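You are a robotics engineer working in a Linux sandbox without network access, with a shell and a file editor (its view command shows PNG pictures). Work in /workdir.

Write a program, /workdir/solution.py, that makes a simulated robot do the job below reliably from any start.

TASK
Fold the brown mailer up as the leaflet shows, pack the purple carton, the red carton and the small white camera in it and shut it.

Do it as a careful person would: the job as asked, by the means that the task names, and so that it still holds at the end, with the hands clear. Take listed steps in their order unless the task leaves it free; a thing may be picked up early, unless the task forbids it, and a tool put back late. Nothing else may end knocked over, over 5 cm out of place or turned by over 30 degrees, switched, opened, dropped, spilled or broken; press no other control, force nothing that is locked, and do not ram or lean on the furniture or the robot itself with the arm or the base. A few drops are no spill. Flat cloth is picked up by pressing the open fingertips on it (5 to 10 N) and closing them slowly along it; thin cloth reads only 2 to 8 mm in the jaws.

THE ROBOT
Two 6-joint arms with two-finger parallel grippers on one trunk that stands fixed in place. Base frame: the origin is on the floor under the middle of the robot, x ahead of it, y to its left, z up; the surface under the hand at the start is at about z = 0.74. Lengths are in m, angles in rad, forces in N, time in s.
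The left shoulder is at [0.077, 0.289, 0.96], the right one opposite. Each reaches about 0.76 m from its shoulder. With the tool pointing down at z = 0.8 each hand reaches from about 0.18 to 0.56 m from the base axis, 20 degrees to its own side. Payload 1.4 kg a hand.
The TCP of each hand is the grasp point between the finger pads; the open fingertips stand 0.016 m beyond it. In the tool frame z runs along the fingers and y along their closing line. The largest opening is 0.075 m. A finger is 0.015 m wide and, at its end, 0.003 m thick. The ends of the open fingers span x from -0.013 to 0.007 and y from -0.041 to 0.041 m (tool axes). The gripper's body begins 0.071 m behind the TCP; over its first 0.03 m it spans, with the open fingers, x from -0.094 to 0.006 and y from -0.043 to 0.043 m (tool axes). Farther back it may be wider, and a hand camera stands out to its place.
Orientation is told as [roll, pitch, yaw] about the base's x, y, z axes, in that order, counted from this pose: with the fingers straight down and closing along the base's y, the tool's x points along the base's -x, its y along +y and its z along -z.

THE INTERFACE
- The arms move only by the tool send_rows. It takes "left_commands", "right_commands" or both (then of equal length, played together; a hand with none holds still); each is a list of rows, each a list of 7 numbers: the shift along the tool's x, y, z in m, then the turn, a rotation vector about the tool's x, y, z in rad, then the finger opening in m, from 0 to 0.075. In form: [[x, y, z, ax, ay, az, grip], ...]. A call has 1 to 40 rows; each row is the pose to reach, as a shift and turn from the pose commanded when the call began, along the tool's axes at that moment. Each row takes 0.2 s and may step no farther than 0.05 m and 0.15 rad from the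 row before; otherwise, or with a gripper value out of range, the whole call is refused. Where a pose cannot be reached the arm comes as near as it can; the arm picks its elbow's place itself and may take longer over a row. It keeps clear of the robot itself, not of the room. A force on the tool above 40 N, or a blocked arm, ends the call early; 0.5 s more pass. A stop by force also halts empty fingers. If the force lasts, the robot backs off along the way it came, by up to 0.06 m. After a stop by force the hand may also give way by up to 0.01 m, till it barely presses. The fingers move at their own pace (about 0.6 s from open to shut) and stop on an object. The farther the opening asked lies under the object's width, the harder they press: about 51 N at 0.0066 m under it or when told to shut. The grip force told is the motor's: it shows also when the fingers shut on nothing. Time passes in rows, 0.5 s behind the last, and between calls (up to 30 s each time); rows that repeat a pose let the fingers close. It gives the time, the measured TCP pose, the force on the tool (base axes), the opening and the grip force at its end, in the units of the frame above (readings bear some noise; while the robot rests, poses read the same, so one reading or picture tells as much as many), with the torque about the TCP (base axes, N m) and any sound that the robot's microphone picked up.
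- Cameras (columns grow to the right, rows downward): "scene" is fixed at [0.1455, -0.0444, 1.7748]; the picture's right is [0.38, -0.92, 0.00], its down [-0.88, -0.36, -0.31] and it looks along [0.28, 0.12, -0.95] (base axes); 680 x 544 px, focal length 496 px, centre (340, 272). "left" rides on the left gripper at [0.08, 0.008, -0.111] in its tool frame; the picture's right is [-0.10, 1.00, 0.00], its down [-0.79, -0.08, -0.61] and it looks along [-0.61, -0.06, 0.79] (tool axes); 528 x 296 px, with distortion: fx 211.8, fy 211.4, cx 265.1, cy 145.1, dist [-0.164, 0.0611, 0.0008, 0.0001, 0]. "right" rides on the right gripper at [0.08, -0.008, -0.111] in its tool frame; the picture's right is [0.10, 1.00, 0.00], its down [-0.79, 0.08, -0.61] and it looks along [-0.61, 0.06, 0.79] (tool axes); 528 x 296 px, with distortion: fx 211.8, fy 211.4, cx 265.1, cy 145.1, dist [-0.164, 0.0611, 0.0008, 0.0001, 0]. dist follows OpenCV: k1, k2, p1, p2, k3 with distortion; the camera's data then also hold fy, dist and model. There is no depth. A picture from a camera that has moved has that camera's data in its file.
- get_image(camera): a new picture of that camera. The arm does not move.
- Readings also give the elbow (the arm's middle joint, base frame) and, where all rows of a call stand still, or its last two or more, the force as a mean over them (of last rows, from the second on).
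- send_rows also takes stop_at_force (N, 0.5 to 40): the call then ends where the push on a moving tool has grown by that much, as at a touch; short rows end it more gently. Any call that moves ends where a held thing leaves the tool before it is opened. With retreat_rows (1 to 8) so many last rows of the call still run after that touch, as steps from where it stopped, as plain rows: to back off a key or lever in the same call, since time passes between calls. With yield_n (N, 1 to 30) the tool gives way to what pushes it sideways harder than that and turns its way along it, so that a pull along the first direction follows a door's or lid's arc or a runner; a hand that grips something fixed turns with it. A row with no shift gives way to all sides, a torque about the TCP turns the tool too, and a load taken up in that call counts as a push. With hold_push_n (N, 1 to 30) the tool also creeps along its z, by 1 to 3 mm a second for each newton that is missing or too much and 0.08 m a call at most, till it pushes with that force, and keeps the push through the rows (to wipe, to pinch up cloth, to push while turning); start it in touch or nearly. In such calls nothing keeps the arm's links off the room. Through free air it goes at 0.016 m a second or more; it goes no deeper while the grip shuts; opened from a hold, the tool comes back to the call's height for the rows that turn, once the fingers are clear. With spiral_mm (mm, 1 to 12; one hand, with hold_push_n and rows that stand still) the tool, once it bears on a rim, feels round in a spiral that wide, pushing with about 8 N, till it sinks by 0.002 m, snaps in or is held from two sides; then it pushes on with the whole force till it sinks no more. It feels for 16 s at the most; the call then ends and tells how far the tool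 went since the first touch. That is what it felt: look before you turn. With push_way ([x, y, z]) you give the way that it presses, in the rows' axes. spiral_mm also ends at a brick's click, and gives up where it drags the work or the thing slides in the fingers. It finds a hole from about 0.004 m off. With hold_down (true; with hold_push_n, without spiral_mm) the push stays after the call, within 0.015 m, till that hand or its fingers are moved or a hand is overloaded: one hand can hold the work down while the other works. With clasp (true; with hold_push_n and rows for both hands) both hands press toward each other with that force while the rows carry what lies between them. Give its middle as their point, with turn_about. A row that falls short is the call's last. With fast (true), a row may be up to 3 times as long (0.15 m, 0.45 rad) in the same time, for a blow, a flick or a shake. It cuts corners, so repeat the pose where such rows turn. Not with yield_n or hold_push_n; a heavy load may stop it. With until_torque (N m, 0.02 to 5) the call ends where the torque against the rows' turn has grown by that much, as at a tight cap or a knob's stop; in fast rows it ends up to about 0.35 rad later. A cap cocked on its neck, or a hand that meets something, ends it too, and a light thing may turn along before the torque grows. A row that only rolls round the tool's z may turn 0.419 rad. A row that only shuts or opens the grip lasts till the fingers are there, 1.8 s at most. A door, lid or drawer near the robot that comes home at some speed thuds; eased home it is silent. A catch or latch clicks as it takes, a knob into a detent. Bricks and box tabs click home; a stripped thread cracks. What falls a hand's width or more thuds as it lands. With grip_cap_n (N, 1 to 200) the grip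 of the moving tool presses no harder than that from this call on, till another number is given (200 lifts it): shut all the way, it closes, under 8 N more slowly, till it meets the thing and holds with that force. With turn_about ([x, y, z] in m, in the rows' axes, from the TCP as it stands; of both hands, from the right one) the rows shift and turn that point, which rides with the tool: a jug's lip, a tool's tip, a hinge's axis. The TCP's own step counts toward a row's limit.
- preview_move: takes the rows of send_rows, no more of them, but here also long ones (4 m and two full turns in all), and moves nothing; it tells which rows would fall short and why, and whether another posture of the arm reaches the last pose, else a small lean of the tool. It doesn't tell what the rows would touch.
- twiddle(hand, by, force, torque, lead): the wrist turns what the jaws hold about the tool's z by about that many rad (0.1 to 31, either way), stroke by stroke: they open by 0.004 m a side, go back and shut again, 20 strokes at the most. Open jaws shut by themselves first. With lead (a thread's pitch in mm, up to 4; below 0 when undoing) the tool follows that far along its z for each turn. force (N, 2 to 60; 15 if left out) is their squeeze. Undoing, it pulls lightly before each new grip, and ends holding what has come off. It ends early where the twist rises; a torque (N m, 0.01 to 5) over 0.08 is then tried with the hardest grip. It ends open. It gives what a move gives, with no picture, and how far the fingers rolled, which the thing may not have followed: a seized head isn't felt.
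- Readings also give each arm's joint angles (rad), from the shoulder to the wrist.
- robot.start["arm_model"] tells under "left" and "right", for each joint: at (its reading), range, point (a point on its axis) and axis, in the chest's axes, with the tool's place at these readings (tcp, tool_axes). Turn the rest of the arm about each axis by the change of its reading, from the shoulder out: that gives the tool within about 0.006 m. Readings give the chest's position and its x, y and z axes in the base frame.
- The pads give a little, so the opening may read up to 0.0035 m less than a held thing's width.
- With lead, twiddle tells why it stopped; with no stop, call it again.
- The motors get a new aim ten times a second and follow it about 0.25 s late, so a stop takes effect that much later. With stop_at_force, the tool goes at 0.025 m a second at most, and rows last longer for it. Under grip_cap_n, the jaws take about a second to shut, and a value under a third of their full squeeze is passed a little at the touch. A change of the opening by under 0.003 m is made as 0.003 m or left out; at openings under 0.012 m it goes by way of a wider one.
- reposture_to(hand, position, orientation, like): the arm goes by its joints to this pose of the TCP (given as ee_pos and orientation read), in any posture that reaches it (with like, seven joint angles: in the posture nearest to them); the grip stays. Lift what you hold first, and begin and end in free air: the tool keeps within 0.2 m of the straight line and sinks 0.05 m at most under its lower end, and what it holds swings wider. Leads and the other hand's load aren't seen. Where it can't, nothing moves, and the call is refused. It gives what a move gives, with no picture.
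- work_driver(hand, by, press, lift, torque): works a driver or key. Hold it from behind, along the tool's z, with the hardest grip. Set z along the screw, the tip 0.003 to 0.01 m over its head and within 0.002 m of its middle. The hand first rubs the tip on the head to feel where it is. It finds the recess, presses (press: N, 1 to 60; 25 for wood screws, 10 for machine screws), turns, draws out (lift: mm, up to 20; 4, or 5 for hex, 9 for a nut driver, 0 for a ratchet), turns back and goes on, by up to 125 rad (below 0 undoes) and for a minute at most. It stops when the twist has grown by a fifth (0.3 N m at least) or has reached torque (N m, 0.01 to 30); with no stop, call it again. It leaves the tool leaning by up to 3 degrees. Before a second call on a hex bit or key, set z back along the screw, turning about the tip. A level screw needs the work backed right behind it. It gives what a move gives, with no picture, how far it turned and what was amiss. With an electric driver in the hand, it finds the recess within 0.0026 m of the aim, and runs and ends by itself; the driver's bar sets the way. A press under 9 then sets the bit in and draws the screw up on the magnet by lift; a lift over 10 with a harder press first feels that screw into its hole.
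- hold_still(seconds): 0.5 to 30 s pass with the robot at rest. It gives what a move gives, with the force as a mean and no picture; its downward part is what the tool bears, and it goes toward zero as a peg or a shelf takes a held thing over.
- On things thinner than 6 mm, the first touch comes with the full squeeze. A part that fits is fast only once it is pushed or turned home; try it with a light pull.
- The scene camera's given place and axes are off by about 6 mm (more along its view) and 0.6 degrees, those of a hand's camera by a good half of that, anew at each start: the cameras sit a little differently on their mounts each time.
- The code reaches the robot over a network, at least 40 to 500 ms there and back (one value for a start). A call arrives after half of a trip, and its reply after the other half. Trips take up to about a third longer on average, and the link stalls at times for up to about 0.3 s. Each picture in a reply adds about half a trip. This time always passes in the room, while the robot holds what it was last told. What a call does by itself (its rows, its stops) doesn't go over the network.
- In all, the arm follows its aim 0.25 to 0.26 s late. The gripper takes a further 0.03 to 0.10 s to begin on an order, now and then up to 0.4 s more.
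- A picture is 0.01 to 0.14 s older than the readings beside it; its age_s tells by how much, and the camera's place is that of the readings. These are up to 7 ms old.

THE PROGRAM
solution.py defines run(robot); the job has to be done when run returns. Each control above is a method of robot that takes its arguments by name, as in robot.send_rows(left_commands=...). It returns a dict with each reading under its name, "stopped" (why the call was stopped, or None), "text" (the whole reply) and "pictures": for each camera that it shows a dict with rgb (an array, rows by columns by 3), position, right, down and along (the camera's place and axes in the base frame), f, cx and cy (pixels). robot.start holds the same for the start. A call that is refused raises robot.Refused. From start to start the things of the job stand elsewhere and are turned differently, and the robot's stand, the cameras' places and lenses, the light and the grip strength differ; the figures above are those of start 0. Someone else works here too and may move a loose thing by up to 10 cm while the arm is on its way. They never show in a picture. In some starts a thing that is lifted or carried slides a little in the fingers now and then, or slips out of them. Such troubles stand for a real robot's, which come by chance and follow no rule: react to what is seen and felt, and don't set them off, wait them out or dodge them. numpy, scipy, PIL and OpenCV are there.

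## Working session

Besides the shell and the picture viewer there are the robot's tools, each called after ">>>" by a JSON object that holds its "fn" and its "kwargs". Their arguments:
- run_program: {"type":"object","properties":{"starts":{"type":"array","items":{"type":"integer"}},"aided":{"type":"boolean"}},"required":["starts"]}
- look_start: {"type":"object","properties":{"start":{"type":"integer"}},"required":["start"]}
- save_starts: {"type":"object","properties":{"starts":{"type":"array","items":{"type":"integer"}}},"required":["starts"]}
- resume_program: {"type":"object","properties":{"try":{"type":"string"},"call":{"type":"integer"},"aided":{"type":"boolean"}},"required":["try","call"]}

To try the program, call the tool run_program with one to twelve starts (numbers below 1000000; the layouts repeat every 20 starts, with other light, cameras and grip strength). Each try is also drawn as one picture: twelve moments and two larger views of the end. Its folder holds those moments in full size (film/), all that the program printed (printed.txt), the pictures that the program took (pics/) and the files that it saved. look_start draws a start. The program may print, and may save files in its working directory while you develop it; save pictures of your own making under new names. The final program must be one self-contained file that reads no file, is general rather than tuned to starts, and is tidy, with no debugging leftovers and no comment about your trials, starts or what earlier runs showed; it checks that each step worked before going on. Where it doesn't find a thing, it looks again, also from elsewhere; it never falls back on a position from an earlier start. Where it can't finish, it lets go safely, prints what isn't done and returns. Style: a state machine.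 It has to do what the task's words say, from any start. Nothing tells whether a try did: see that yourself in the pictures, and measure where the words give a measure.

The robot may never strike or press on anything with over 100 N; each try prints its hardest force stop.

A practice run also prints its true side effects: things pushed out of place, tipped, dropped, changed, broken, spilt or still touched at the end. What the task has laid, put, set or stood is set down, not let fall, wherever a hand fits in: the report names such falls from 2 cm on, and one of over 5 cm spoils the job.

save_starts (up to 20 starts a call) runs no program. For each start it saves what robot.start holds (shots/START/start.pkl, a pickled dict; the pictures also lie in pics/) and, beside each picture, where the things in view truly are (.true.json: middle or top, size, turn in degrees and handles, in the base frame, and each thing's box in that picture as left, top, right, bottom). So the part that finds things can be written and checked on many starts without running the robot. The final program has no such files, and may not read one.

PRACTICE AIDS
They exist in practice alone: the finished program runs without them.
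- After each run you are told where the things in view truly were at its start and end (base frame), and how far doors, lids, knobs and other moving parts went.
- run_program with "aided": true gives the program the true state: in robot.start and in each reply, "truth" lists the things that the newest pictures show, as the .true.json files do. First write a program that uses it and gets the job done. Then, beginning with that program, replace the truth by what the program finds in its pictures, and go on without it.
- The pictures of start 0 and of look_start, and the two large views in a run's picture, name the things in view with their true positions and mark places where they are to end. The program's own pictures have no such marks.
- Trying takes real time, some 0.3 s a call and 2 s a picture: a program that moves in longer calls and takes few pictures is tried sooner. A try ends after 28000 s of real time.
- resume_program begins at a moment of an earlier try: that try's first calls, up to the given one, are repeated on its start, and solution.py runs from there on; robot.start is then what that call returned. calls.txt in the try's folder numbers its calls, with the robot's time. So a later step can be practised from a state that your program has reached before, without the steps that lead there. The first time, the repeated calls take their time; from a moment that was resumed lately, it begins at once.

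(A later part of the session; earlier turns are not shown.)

```bash
cd /workdir; ls; wc -l src/*.py dev/*.py
```

```text
__pycache__
dev
pics
runs
shots
solution.py
src
start0
tmp
   109 src/a_base.py
   138 src/b_arms.py
    57 src/c_model.py
   195 src/d_calib.py
    66 src/e_cell.py
   173 src/f_steps.py
    86 dev/dbg.py
    17 dev/e1.py
    33 dev/e10.py
    38 dev/e11.py
    17 dev/e12.py
     6 dev/e13.py
    10 dev/e14.py
    10 dev/e15.py
    22 dev/e16.py
    11 dev/e17.py
     7 dev/e18.py
    14 dev/e19.py
    13 dev/e2.py
    37 dev/e3.py
    43 dev/e4.py
    22 dev/e5.py
    32 dev/e6.py
     6 dev/e7.py
    24 dev/e8.py
    27 dev/e9.py
    78 dev/fitflat.py
    16 dev/layouts.py
    28 dev/lib0.py
   118 dev/lib1.py
    33 dev/mailer.py
    28 dev/mont.py
    11 dev/r1.py
     3 dev/r2.py
     9 dev/r3.py
     8 dev/r4.py
   189 dev/rep.py
    47 dev/st.py
    18 dev/vis.py
  1799 total
```

```bash
cd /workdir; cat src/a_base.py src/b_arms.py src/c_model.py
```

```text
import cv2
import numpy as np
from scipy.ndimage import map_coordinates
from scipy.optimize import least_squares
from scipy.spatial.transform import Rotation

DEG = np.pi / 180
MM = 0.001
TABLE = 0.74
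SIDES = {"left": 1, "right": -1}
DOWN = np.diag([-1.0, 1.0, -1.0])       # tool axes with the fingers straight down
JOINTS = [0, 1, 3, 4, 5, 6]             # the readings list a dummy joint at index 2


class Trouble(Exception):
    """A step did not work out."""


# ---------------------------------------------------------------- geometry

def rot(vector):
    return cv2.Rodrigues(np.asarray(vector, float))[0]


def rotvec(matrix):
    return Rotation.from_matrix(matrix).as_rotvec()


def rot_z(angle):
    return rot([0, 0, angle])


def unit(vector):
    vector = np.asarray(vector, float)
    return vector / np.linalg.norm(vector)


def pose(position=(0, 0, 0), axes=np.eye(3)):
    matrix = np.eye(4)
    matrix[:3, :3], matrix[:3, 3] = axes, position
    return matrix


def nudge(six):
    """The pose made of a shift and a rotation vector."""
    return pose(six[:3], rot(six[3:]))


def gap(a, b):
    """Shift and turn from pose a to pose b, in a's axes."""
    return np.r_[a[:3, :3].T @ (b[:3, 3] - a[:3, 3]), rotvec(a[:3, :3].T @ b[:3, :3])]


def inverse(a):
    return pose(-a[:3, :3].T @ a[:3, 3], a[:3, :3].T)


def carry(a, points):
    return np.asarray(points, float) @ a[:3, :3].T + a[:3, 3]


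def read_pose(reply, side):
    axes = Rotation.from_euler("xyz", reply[side + "_orientation"]).as_matrix() @ DOWN
    return pose(reply[side + "_ee_pos"], axes)


class Chain:
    """Kinematics of one arm."""

    def __init__(self, model, chest):
        self.at = np.array(model["at"])[JOINTS]
        self.range = np.array(model["range"])[JOINTS]
        self.points = np.array(model["point"])[JOINTS] + chest
        self.axes = np.array([unit(model["axis"][j]) for j in JOINTS])
        u, _, v = np.linalg.svd(np.array(model["tool_axes"]).T)
        self.tool = pose(np.array(model["tcp"]) + chest, u @ v)

    def links(self, q):
        frame, frames = np.eye(4), []
        for point, axis, angle in zip(self.points, self.axes, q - self.at):
            turn = rot(axis * angle)
            frame = frame @ pose(point - turn @ point, turn)
            frames.append(frame)
        return np.array(frames)

    def forward(self, q):
        return self.links(q)[-1] @ self.tool

    def jacobian(self, q):
        frames = self.links(q)
        tool = frames[-1] @ self.tool
        axes = np.einsum("nij,nj->ni", frames[:, :3, :3], self.axes)
        points = np.einsum("nij,nj->ni", frames[:, :3, :3], self.points) + frames[:, :3, 3]
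        return tool, np.vstack([np.cross(axes, tool[:3, 3] - points).T, axes.T])

    def solve(self, target, q):
        """Joint angles for a tool pose, found from q on; None if there are none."""
        q = np.array(q, float)
        for _ in range(60):
            tool, jac = self.jacobian(q)
            error = np.r_[target[:3, 3] - tool[:3, 3], tool[:3, :3] @ gap(tool, target)[3:]]
            if np.linalg.norm(error) < 1e-4:
                return q
            step = np.linalg.solve(jac.T @ jac + 1e-5 * np.eye(6), jac.T @ error)
            q += step * min(1, 0.4 / np.abs(step).max())
        return None

    def margin(self, q):
        return np.minimum(q - self.range[:, 0], self.range[:, 1] - q).min()


# ---------------------------------------------------------------- arms

FRICTION = np.array([0.005, 0.014, 0.010, 0.008, 0.008, 0.009])     # a motor trails its command by this
PLAY = np.array([0.0026, 0.0005, 0.0007, 0.0019, 0.0024, 0.0017])   # and the joint its motor by this
STIFFNESS = np.array([80, 80, 80, 10, 10, 10]) / 1.1                # of the joints, in N m per rad


class Hand:
    """One arm, with what is known of the errors in its readings and of its friction."""

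    def __init__(self, side, start):
        self.side, self.sign = side, SIDES[side]
        self.chain = Chain(start["arm_model"][side], np.array([0, 0, 0.96]))
        self.offset = np.zeros(6)       # true joint angles less their readings
        self.mount = np.zeros(6)        # error of the camera's given place
        self.heading = np.zeros(6)      # the way each joint last moved
        self.grip = 0.075
        self.push = np.zeros(6)         # the force and torque that the tool is told to exert
        self.read(start)
        self.command, self.aim = self.told, self.joints

    def read(self, reply):
        self.told = read_pose(reply, self.side)
        self.joints = np.array(reply[self.side + "_joint angles"])[JOINTS]
        self.force = np.array(reply[self.side + "_ft_force"])
        self.width = reply[self.side + "_grip_width"]

    def restart(self):
        """The command is now where the hand stands."""
        self.command, self.aim, self.heading, self.push = self.told, self.joints, np.zeros(6), np.zeros(6)

    def bend(self, joints, heading):
        """What play, and the hand's weight on the wrist, add to the motors' angles."""
        frames = self.chain.links(joints)
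        weight_at = 0.55 * carry(frames[4], self.chain.points[5]) + 0.45 * carry(frames[5] @ self.chain.tool, [-0.03, 0, -0.1])
        lever = weight_at - carry(frames[3], self.chain.points[3])
        torque = np.cross(lever, [0, 0, -15.0]) @ frames[3, :3, :3] @ self.chain.axes[3]
        return np.array([0, 0, 0, 0.011 * torque, 0, 0]) - PLAY * heading

    def true(self, joints, heading):
        return self.chain.forward(joints + self.bend(joints, heading) + self.offset)

    @property
    def pose(self):
        return self.true(self.joints, self.heading)

    @property
    def goal(self):
        return self.true(self.aim, self.heading)

    def plan(self, targets):
        """Joint aims and commands for way points; a command leads its aim by the friction and the push."""
        heading, steps = self.heading, []
        before = self.aim + self.bend(self.aim, heading) + self.offset
        for target, opening, push in targets:
            q = self.chain.solve(target, before)
            if q is None or self.chain.margin(q - self.offset) < 0.04:
                raise Trouble(f"the {self.side} hand cannot reach {target[:3, 3].round(3)}")
            heading = np.clip(heading + (q - before) / 0.002, -1, 1)
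            aim, before = q - self.offset - self.bend(q, heading), q
            torque = self.chain.jacobian(q)[1].T @ push
            steps.append((aim, heading, self.chain.forward(aim + FRICTION * heading + torque / STIFFNESS), opening, push))
        return steps


class Arms:
    """Moves the hands along true poses in the base frame."""

    def __init__(self, robot):
        self.robot = robot
        self.hands = {side: Hand(side, robot.start) for side in SIDES}
        self.reply = robot.start

    def take(self, reply):
        self.reply = reply
        for hand in self.hands.values():
            hand.read(reply)
        return reply

    def anchor(self, hand):
        """Make the commanded pose a known one. The hand must be in free air."""
        here = hand.told
        angles = Rotation.from_matrix(here[:3, :3] @ DOWN).as_euler("xyz")
        self.take(self.robot.reposture_to(hand=hand.side, position=here[:3, 3].tolist(), orientation=angles.tolist()))
        hand.restart()
        hand.command = here

    def move(self, paths, speed=0.2, rest=0, **options):
        """paths: hand -> list of (pose, opening, push). Returns why the move was stopped, or None."""
        legs = max(len(path) for path in paths.values())
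        last = {hand: (hand.goal, hand.grip, hand.push) for hand in paths}
        rows = {hand: [] for hand in paths}
        for leg in range(legs):
            ends = {hand: path[min(leg, len(path) - 1)] for hand, path in paths.items()}
            spans = {hand: gap(last[hand][0], ends[hand][0]) for hand in paths}
            count = max(max(np.linalg.norm(span[:3]) / (0.2 * speed), np.linalg.norm(span[3:]) / min(0.13, 1.5 * speed))
                        for span in spans.values())
            count = max(count, *(np.linalg.norm(ends[hand][2] - last[hand][2]) / 4 for hand in paths))
            count = max(1, int(np.ceil(count - 0.02)))
            for hand, span in spans.items():
                start, opening, push = last[hand]
                rows[hand] += [(start @ nudge(span * f), opening + f * (ends[hand][1] - opening), push + f * (ends[hand][2] - push))
                               for f in np.arange(1, count + 1) / count]
            last = ends
        plans = self.within_limits({hand: hand.plan(path) for hand, path in rows.items()})
        plans = {hand: plan + plan[-1:] * rest for hand, plan in plans.items()}
        for first in range(0, len(next(iter(plans.values()))), 40):
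            commands = {}
            for hand, plan in plans.items():
                part = plan[first:first + 40]
                commands[hand.side + "_commands"] = [[*gap(hand.command, step[2]).tolist(), float(np.clip(step[3], 0, 0.075))]
                                                     for step in part]
                hand.aim, hand.heading, hand.command, hand.grip, hand.push = part[-1]
            reply = self.take(self.robot.send_rows(**commands, **options))
            stopped = reply["stopped"] or next((f"{key}: {reply[key]}" for key in reply if "out of reach" in key), None)
            if stopped:
                for hand in plans:
                    hand.restart()
                return stopped
        return None

    def look(self, camera):
        return View(self.robot.get_image(camera=camera)["pictures"][camera], self.hands.get(camera))

    @staticmethod
    def within_limits(plans):
        """Split the rows that step farther than a row may."""
        result = {hand: [] for hand in plans}
        before = {hand: hand.command for hand in plans}
        for steps in zip(*plans.values()):
            spans = [gap(before[hand], step[2]) for hand, step in zip(plans, steps)]
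            count = 1 + int(max(max(np.linalg.norm(s[:3]) / 0.049, np.linalg.norm(s[3:]) / 0.148) for s in spans))
            for hand, (aim, heading, command, *others), span in zip(plans, steps, spans):
                result[hand] += [(aim, heading, before[hand] @ nudge(span * (i + 1) / count), *others) for i in range(count)]
                before[hand] = command
        return result


# ---------------------------------------------------------------- the mailer

CARD = 2.6      # thickness; the mailer's measures are in mm


def corner(centre, radius, first, last):
    return [(centre[0] + radius * np.cos(a), centre[1] + radius * np.sin(a)) for a in np.radians(np.linspace(first, last, 5))]


def cut_panels():
    """The flat blank: u runs towards the lid, v to the left.

    Each panel has its parent, a point and the axis of its crease, and an outline that starts with the crease.
    """
    panels = {
        "base": (None, (0, 0), (0, 0), [(-61.5, -103.5), (61.5, -103.5), (61.5, 103.5), (-61.5, 103.5)]),
        "front": ("base", (-61.5, 0), (0, 1),
                  [(-61.5, -99.7), (-61.5, 99.7), (-132, 99.7), *corner((-132, 0), 10, 90, -90), (-132, -99.7)]),
        "back": ("base", (61.5, 0), (0, -1), [(61.5, 99.7), (61.5, -99.7), (132.5, -99.7), (132.5, 99.7)]),
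        "lid": ("back", (132.5, 0), (0, -1), [(132.5, 92), (132.5, -92), (252, -92), (252, 92)]),
        "tuck": ("lid", (252, 0), (0, -1),
                 [(252, 88), (252, -88), *corner((297, -68), 20, -90, 0), *corner((297, 68), 20, 0, 90)]),
    }
    for side, sign in SIDES.items():
        for name, parent, crease, outline in [
            ("front ear", "front", 99.7, [(-130.5, 99.7), (-64.5, 99.7), (-64.5, 156), (-116, 156), (-130.5, 130)]),
            ("back ear", "back", 99.7, [(64.5, 99.7), (130.5, 99.7), (130.5, 130), (116, 156), (64.5, 156)]),
            ("outer", "base", 103.5, [(-61.5, 103.5), (61.5, 103.5), (61.5, 174.5), (-61.5, 174.5)]),
            ("top", side + " outer", 174.5, [(-58, 174.5), (58, 174.5), (58, 181.5), (-58, 181.5)]),
            ("inner", side + " top", 181.5, [(-58, 181.5), (58, 181.5), (56, 250), (-56, 250)]),
            ("wing", "lid", 92, [(134, 92), (245, 92), (225, 153), (187, 153), (168, 143), (152, 128), (140, 111)]),
        ]:
            outline = [(u, sign * v) for u, v in outline]
            if sign < 0:
                outline = outline[1::-1] + outline[:1:-1]
            panels[f"{side} {name}"] = (parent, (0, sign * crease), (sign, 0), outline)
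    return {name: (parent, np.array([*point, CARD / 2]) * MM, np.array([*axis, 0.0]), np.array(outline) * MM)
            for name, (parent, point, axis, outline) in panels.items()}


PANELS = cut_panels()


def panel_frames(base, angles):
    """For each panel, the pose that takes it from its place in the flat blank to the base frame."""
    frames = {"base": base}
    for name, (parent, point, axis, _) in PANELS.items():
        if parent:
            turn = rot(axis * angles.get(name, 0.0) * DEG)
            frames[name] = frames[parent] @ pose(point - turn @ point, turn)
    return frames


def on_table(x, y, yaw):
    return pose([x, y, TABLE], rot_z(yaw))
```

```bash
cd /workdir; cat src/e_cell.py src/f_steps.py
```

```text
# ---------------------------------------------------------------- the work place

def tool_axes(sign, ahead, inward, yaw):
    """Fingers turned by yaw about the vertical, then tilted to point ahead and inward; mirrored if sign is -1."""
    return rot(np.array([-sign * inward, -ahead, 0]) * DEG) @ rot_z(sign * yaw * DEG) @ DOWN


def stance(frame, sign, tip, angles, opening=0.0, finger=0, push=(0, 0, 0)):
    """A way point in a frame, told for the left side in mm and degrees.

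    tip is the middle between the fingertips, or with finger = 1 or -1 the end of that finger's pad.
    """
    axes = tool_axes(sign, *angles)
    lever = axes @ [0, sign * finger * opening / 2, 16] * MM
    point, force = np.array([tip, push], float) * [1, sign, 1]
    wrench = np.array([force, np.cross(lever, force)]) @ frame[:3, :3].T
    return frame @ pose(point * MM - lever, axes), opening * MM, wrench.ravel()


ROOM = on_table(0, 0, 0)
SURVEY = [((20, 130, 150), (0, 0, 0)), ((100, 140, 50), (0, 20, -70)), ((100, 140, 50), (0, 42, -70)),
          ((40, 120, 70), (11, 4, 45)), ((-10, 110, 90), (13, 15, -20))]


class Cell:
    """The robot, the mailer and what is known of them."""

    def __init__(self, robot):
        self.arms = Arms(robot)
        self.left, self.right = self.arms.hands["left"], self.arms.hands["right"]
        self.both = (self.left, self.right)
        self.box = None
        self.angles = {}

    def survey(self):
        """Find the flat blank and calibrate the hands on it."""
        for hand in self.both:
            self.arms.anchor(hand)
        self.arms.move({hand: [stance(ROOM, hand.sign, (330, 130, 200), (0, 0, 0), 75)] for hand in self.both})
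        sightings, frame = [], None
        for tip, angles in [(None, None)] + SURVEY:
            if tip:
                self.arms.move({hand: [stance(frame, hand.sign, tip, angles, 75)] for hand in self.both})
            views = [self.arms.look(hand.side) for hand in self.both]
            for view in views:
                guess = self.box if self.box is not None else search_blank(view)[0]
                place, spread, count = fit_to_blank(view, guess)
                if count > 90:
                    sightings.append((view, place, spread))
            if self.box is None:
                self.box = search_blank(views[0])[0]
            self.box = calibrate(self.both, sightings, self.box)
            if frame is None:
                frame = on_table(0.33, np.clip(self.box[1, 3], -0.03, 0.08), 0)
        self.sightings = sightings

    def go(self, ways, speed=0.2, frame=None, **options):
        """Move hands along way points: tuples of stance()'s arguments, each told for the hand's own side."""
        frame = self.box if frame is None else frame
        paths = {hand: [stance(frame, hand.sign, *point) for point in points] for hand, points in ways.items()}
        return self.arms.move(paths, speed, **options)

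    def note(self, tag):
        pass


# ---------------------------------------------------------------- folding

PRESS = 22      # N with which one hand holds the mailer down
AHEAD, OUT, UP = np.eye(3)


def resistance(angle, length):
    """Torque in N mm that folds a crease of this length, in mm, to an angle."""
    return 1.4 * length * min(angle + 10, 0.44 * angle + 24) * DEG


class Flap:
    """A flap that lies on the table, told for the left side; crease is the point of it next to the working finger."""

    def __init__(self, crease, outward, reach, length, aside):
        self.crease, self.outward = np.array([*crease, 0.0]), outward
        self.reach, self.length, self.aside = reach, length, aside
        self.finger = 1 if outward[1] else -1

    def along(self, angle):
        return self.outward * np.cos(angle * DEG) + UP * np.sin(angle * DEG)

    def onward(self, angle):
        return self.along(angle + 90)

    def spot(self, angle, radius, crease=None):
        """A point on the flap's outer face."""
        crease = self.crease + UP * CARD / 2 if crease is None else crease
        return crease + self.along(angle) * radius - self.onward(angle) * CARD / 2

    def tilt(self, lead, share=0):
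        """The tool's angles with a pad facing the flap; lead tilts the fingertip towards the crease."""
        aside = np.interp(share, (0, 1), self.aside)
        return (aside, lead, 0) if self.finger > 0 else (lead, aside, -90)

    def contact(self, angle, radius, force, crease=None):
        """Way point that bears on the flap: the pad under its edge at first, later the fingertip on its face."""
        share = min(1, angle / 100)
        lead = 10 + 18 * share
        under = self.spot(angle, self.reach, crease) - UP * min(16, 0.013 * self.reach * angle)
        tip = under + np.clip((angle - 45) / 40, 0, 1) * (self.spot(angle, radius, crease) - under)
        slope = min(90 - angle, lead + 22)
        push = self.along(180 - slope) * force / np.sin((slope + angle) * DEG)
        return tip + 2 * UP, self.tilt(lead, min(1, 1.5 * share)), 60 - 38 * share, self.finger, push


FRONT_WALL = Flap((-61.5, 45), -AHEAD, 70.5, 200, (10, 30))
BACK_EAR = Flap((92, 99.7), OUT, 56.3, 66, (12, 20))
INNER_WALL = Flap((-12, 181.5), OUT, 68.5, 116, (12, 22))


class Folder(Cell):
    def pin(self, hand, u, v, angles):
        """Hold the mailer's bottom down with the closed fingers."""
        self.go({hand: [((u, v + 40, 120), angles), ((u, v, 60), angles), ((u, v, 14), angles)]})
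        self.pinned = (hand, (u, v, 4), angles, 0, 0, -PRESS * UP)
        self.go({hand: [self.pinned[1:3], self.pinned[1:]]}, 0.06)

    def unpin(self, *then):
        hand, tip, angles = self.pinned[:3]
        self.go({hand: [(tip, angles), (tip + 25 * UP, angles), *then]})

    def work(self, hand, points, speed, brace=0.55, **options):
        """Move one hand while the other, which holds the mailer, pushes back."""
        holder, *hold, press = self.pinned
        counter = [(*hold, press + brace * np.array(point[4] if len(point) > 4 else (0, 0, 0)) * (-1, 1, 0)) for point in points]
        return self.go({hand: points, holder: counter}, speed, **options)

    def where(self, hand, finger=0):
        """Where a fingertip is on the mailer, told for the left side in mm."""
        return carry(inverse(self.box) @ hand.pose, [0, hand.sign * finger * hand.width / 2, 0.016]) / MM * [1, hand.sign, 1]

    def prise(self, hand, flap, rock=27):
        """Raise a flat flap: one finger stands behind its crease, the other grips its edge and is rocked up."""
        behind = np.clip(68 - flap.reach, -0.5, 5)
        span = min(75, flap.reach + behind + 8)
        touch = CARD / span / DEG + 0.8

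        def rocked(lead, opening, press=0, height=0):
            return flap.crease - flap.outward * behind + (CARD + height) * UP, flap.tilt(lead), opening, -flap.finger, -press * UP

        self.go({hand: [rocked(0, span, 0, height) for height in (40, 12)]})
        self.go({hand: [rocked(0, span), rocked(0, span, 16), rocked(touch, span, 16)]}, 0.06)
        shut = flap.reach - 12
        self.go({hand: [rocked(touch, shut, 16)] * 2 + [rocked(lead, shut, 16) for lead in (2, 1, 0, -4, -rock)]}, grip_cap_n=10)
        width = hand.width / MM
        self.trace(hand, ['rocked %.1f' % width], rocked(0, 0), 0)
        wide = min(75, width + 3)
        self.go({hand: [rocked(-rock, wide, 0, 2), rocked(-rock, wide, 0, 6), rocked(4 - rock, 75, 0, 12), rocked(0, 75, 0, 45)]})
        return width > shut + 3

    def get_under(self, hand, flap):
        outside = flap.spot(0, flap.reach + 9)
        self.go({hand: [(outside + z * UP, flap.tilt(9), 60, flap.finger) for z in (45, 12)]})
        self.go({hand: [(outside + 2 * UP, flap.tilt(9), 60, flap.finger)]}, 0.04)

    def drive(self, hand, way, steps, speed=0.08, **options):
        """Follow way(step, extra force), which gives a way point and its direction; the extra force makes up for lag."""
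        extra = 0
        for first in range(0, len(steps), 2):
            points, directions = zip(*(way(step, extra) for step in steps[first:first + 2]))
            self.work(hand, points, speed, **options)
            lag = (points[-1][0] - self.where(hand, points[-1][3])) @ directions[-1]
            extra = np.clip(extra + 0.15 * np.clip(lag, -10, 15), -2, 5)
            self.trace(hand, steps[first:first + 2], points[-1], extra)
        return lag

    def turn_over(self, hand, flap, last, force=0):
        """Fold a raised flap over to an angle, from which it springs back to about a right angle."""
        radius = flap.reach - 14

        def way(angle, extra):
            return flap.contact(angle, radius, resistance(angle, flap.length) / (radius + 4) + extra), flap.onward(angle)

        self.get_under(hand, flap)
        self.drive(hand, way, np.linspace(12, last, round(last / 22) * 2))
        if force:
            self.work(hand, [flap.contact(last, radius, force)], 0.08)
        self.note("over*")
        clear = flap.contact(70, radius, 0)
        self.work(hand, [flap.contact(angle, radius, 0) for angle in np.linspace(last, 70, 5)[1:]]
                  + [(clear[0] + 8 * flap.outward + 40 * UP, *clear[1:])], 0.14)

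    def fold_front_ear(self, hand, wall=78):
        """Pinch a front ear from above and turn it right round, so that it springs back to about a right angle."""

        def hold(angle, opening, wall, height=0):
            ear = panel_frames(np.eye(4), {"front": wall, "left front ear": angle})["left front ear"]
            return carry(ear, np.array([-106, 135, CARD / 2]) * MM) / MM + height * UP, (6, 0, min(64, 90 - angle)), opening

        self.go({hand: [hold(0, 36, wall, 60), hold(0, 36, wall)]})
        self.work(hand, [hold(20, 0, wall + 4)], 0.05, grip_cap_n=20, rest=1)
        self.trace(hand, ['grip %.1f' % (hand.width * 1000)], (*hold(20, 0, wall + 4), 0), 0)
        self.work(hand, [hold(angle, 0, 84) for angle in range(40, 161, 20)], 0.2)
        self.note("ear*")
        self.work(hand, [hold(angle, 0, 85) for angle in (130, 100)] + [hold(85, 24, 85), hold(85, 24, 85, 55)], 0.2)

    def roll_side(self, hand):
        """Raise a side flap, roll its inner wall over the ears and pinch it home."""
        flap, radius = INNER_WALL, 54
        u = flap.crease[0]

        def crease(outer, roll):
            return np.array([u, 103.5, CARD / 2]) + 71 * flap.along(outer) + 7 * flap.along(outer + roll / 2)

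        def lift(angle, extra):
            outer = np.interp(angle, (10, 25, 50, 105), (0, 6, 16, 60))
            return flap.contact(angle, 60, 0.5 + angle / 100 + extra, crease(outer, angle - outer)), flap.onward(angle)

        def straddle(angle, extra=0.0):
            """The inner fingertip bears on the inner wall; the outer one comes to back the outer wall."""
            outer, lead, opening, inward, down = (np.interp(angle, (43, 62, 96, 123, 145, 172, 200, 230, 270), row) for row in (
                (26, 40, 67, 85, 87, 88, 89, 90, 90), (33, 33, 33, 33, 33, 27, 17, 8, 0), (0, 0, 30, 55, 72, 70, 61, 42, 10),
                (0.5, 1.0, 1.6, 1.5, 1.0, 0.5, 0.5, 1.5, 2.7), (-0.5, -0.3, 0.2, 1.2, 2, 2.7, 3, 2.5, 0)))
            tip = flap.contact(angle, radius, 0, crease(outer, angle - outer))[0] + 3 * OUT * (angle < 130) - 2 * UP
            direction = flap.onward(min(angle, 190))
            return (tip, (22, lead, 0), opening, -1, -inward * OUT - down * UP + extra * direction), direction

        self.get_under(hand, flap)
        self.drive(hand, lift, np.linspace(12, 105, 8))
        self.work(hand, [lift(angle, -1)[0] for angle in (80, 55)] + [((u, 245, z), (22, 15, 0), 45, 1) for z in (80, 112)], 0.14, grip_cap_n=200)
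        self.note("raised*")
        self.work(hand, [((u, 243, 112), (22, 22, 0), opening) for opening in (20, 0)] + [((u, 240, 72), (22, 30, 0), 0)], 0.14)
        self.drive(hand, straddle, (45, 62, 80, 96, 110, 123, 135, 147, 160, 172))
        self.note("flat*")
        self.drive(hand, straddle, (186, 200, 215, 230), grip_cap_n=30)
        self.note("half*")
        self.work(hand, [straddle(angle)[0] for angle in (245, 258, 270)], 0.08)
        self.note("down*")
        self.work(hand, [((u, 100, 20), (22, 0, 0), 0, 0, -2.7 * OUT)], 0.08, rest=2)
        self.note("pinched*")
```

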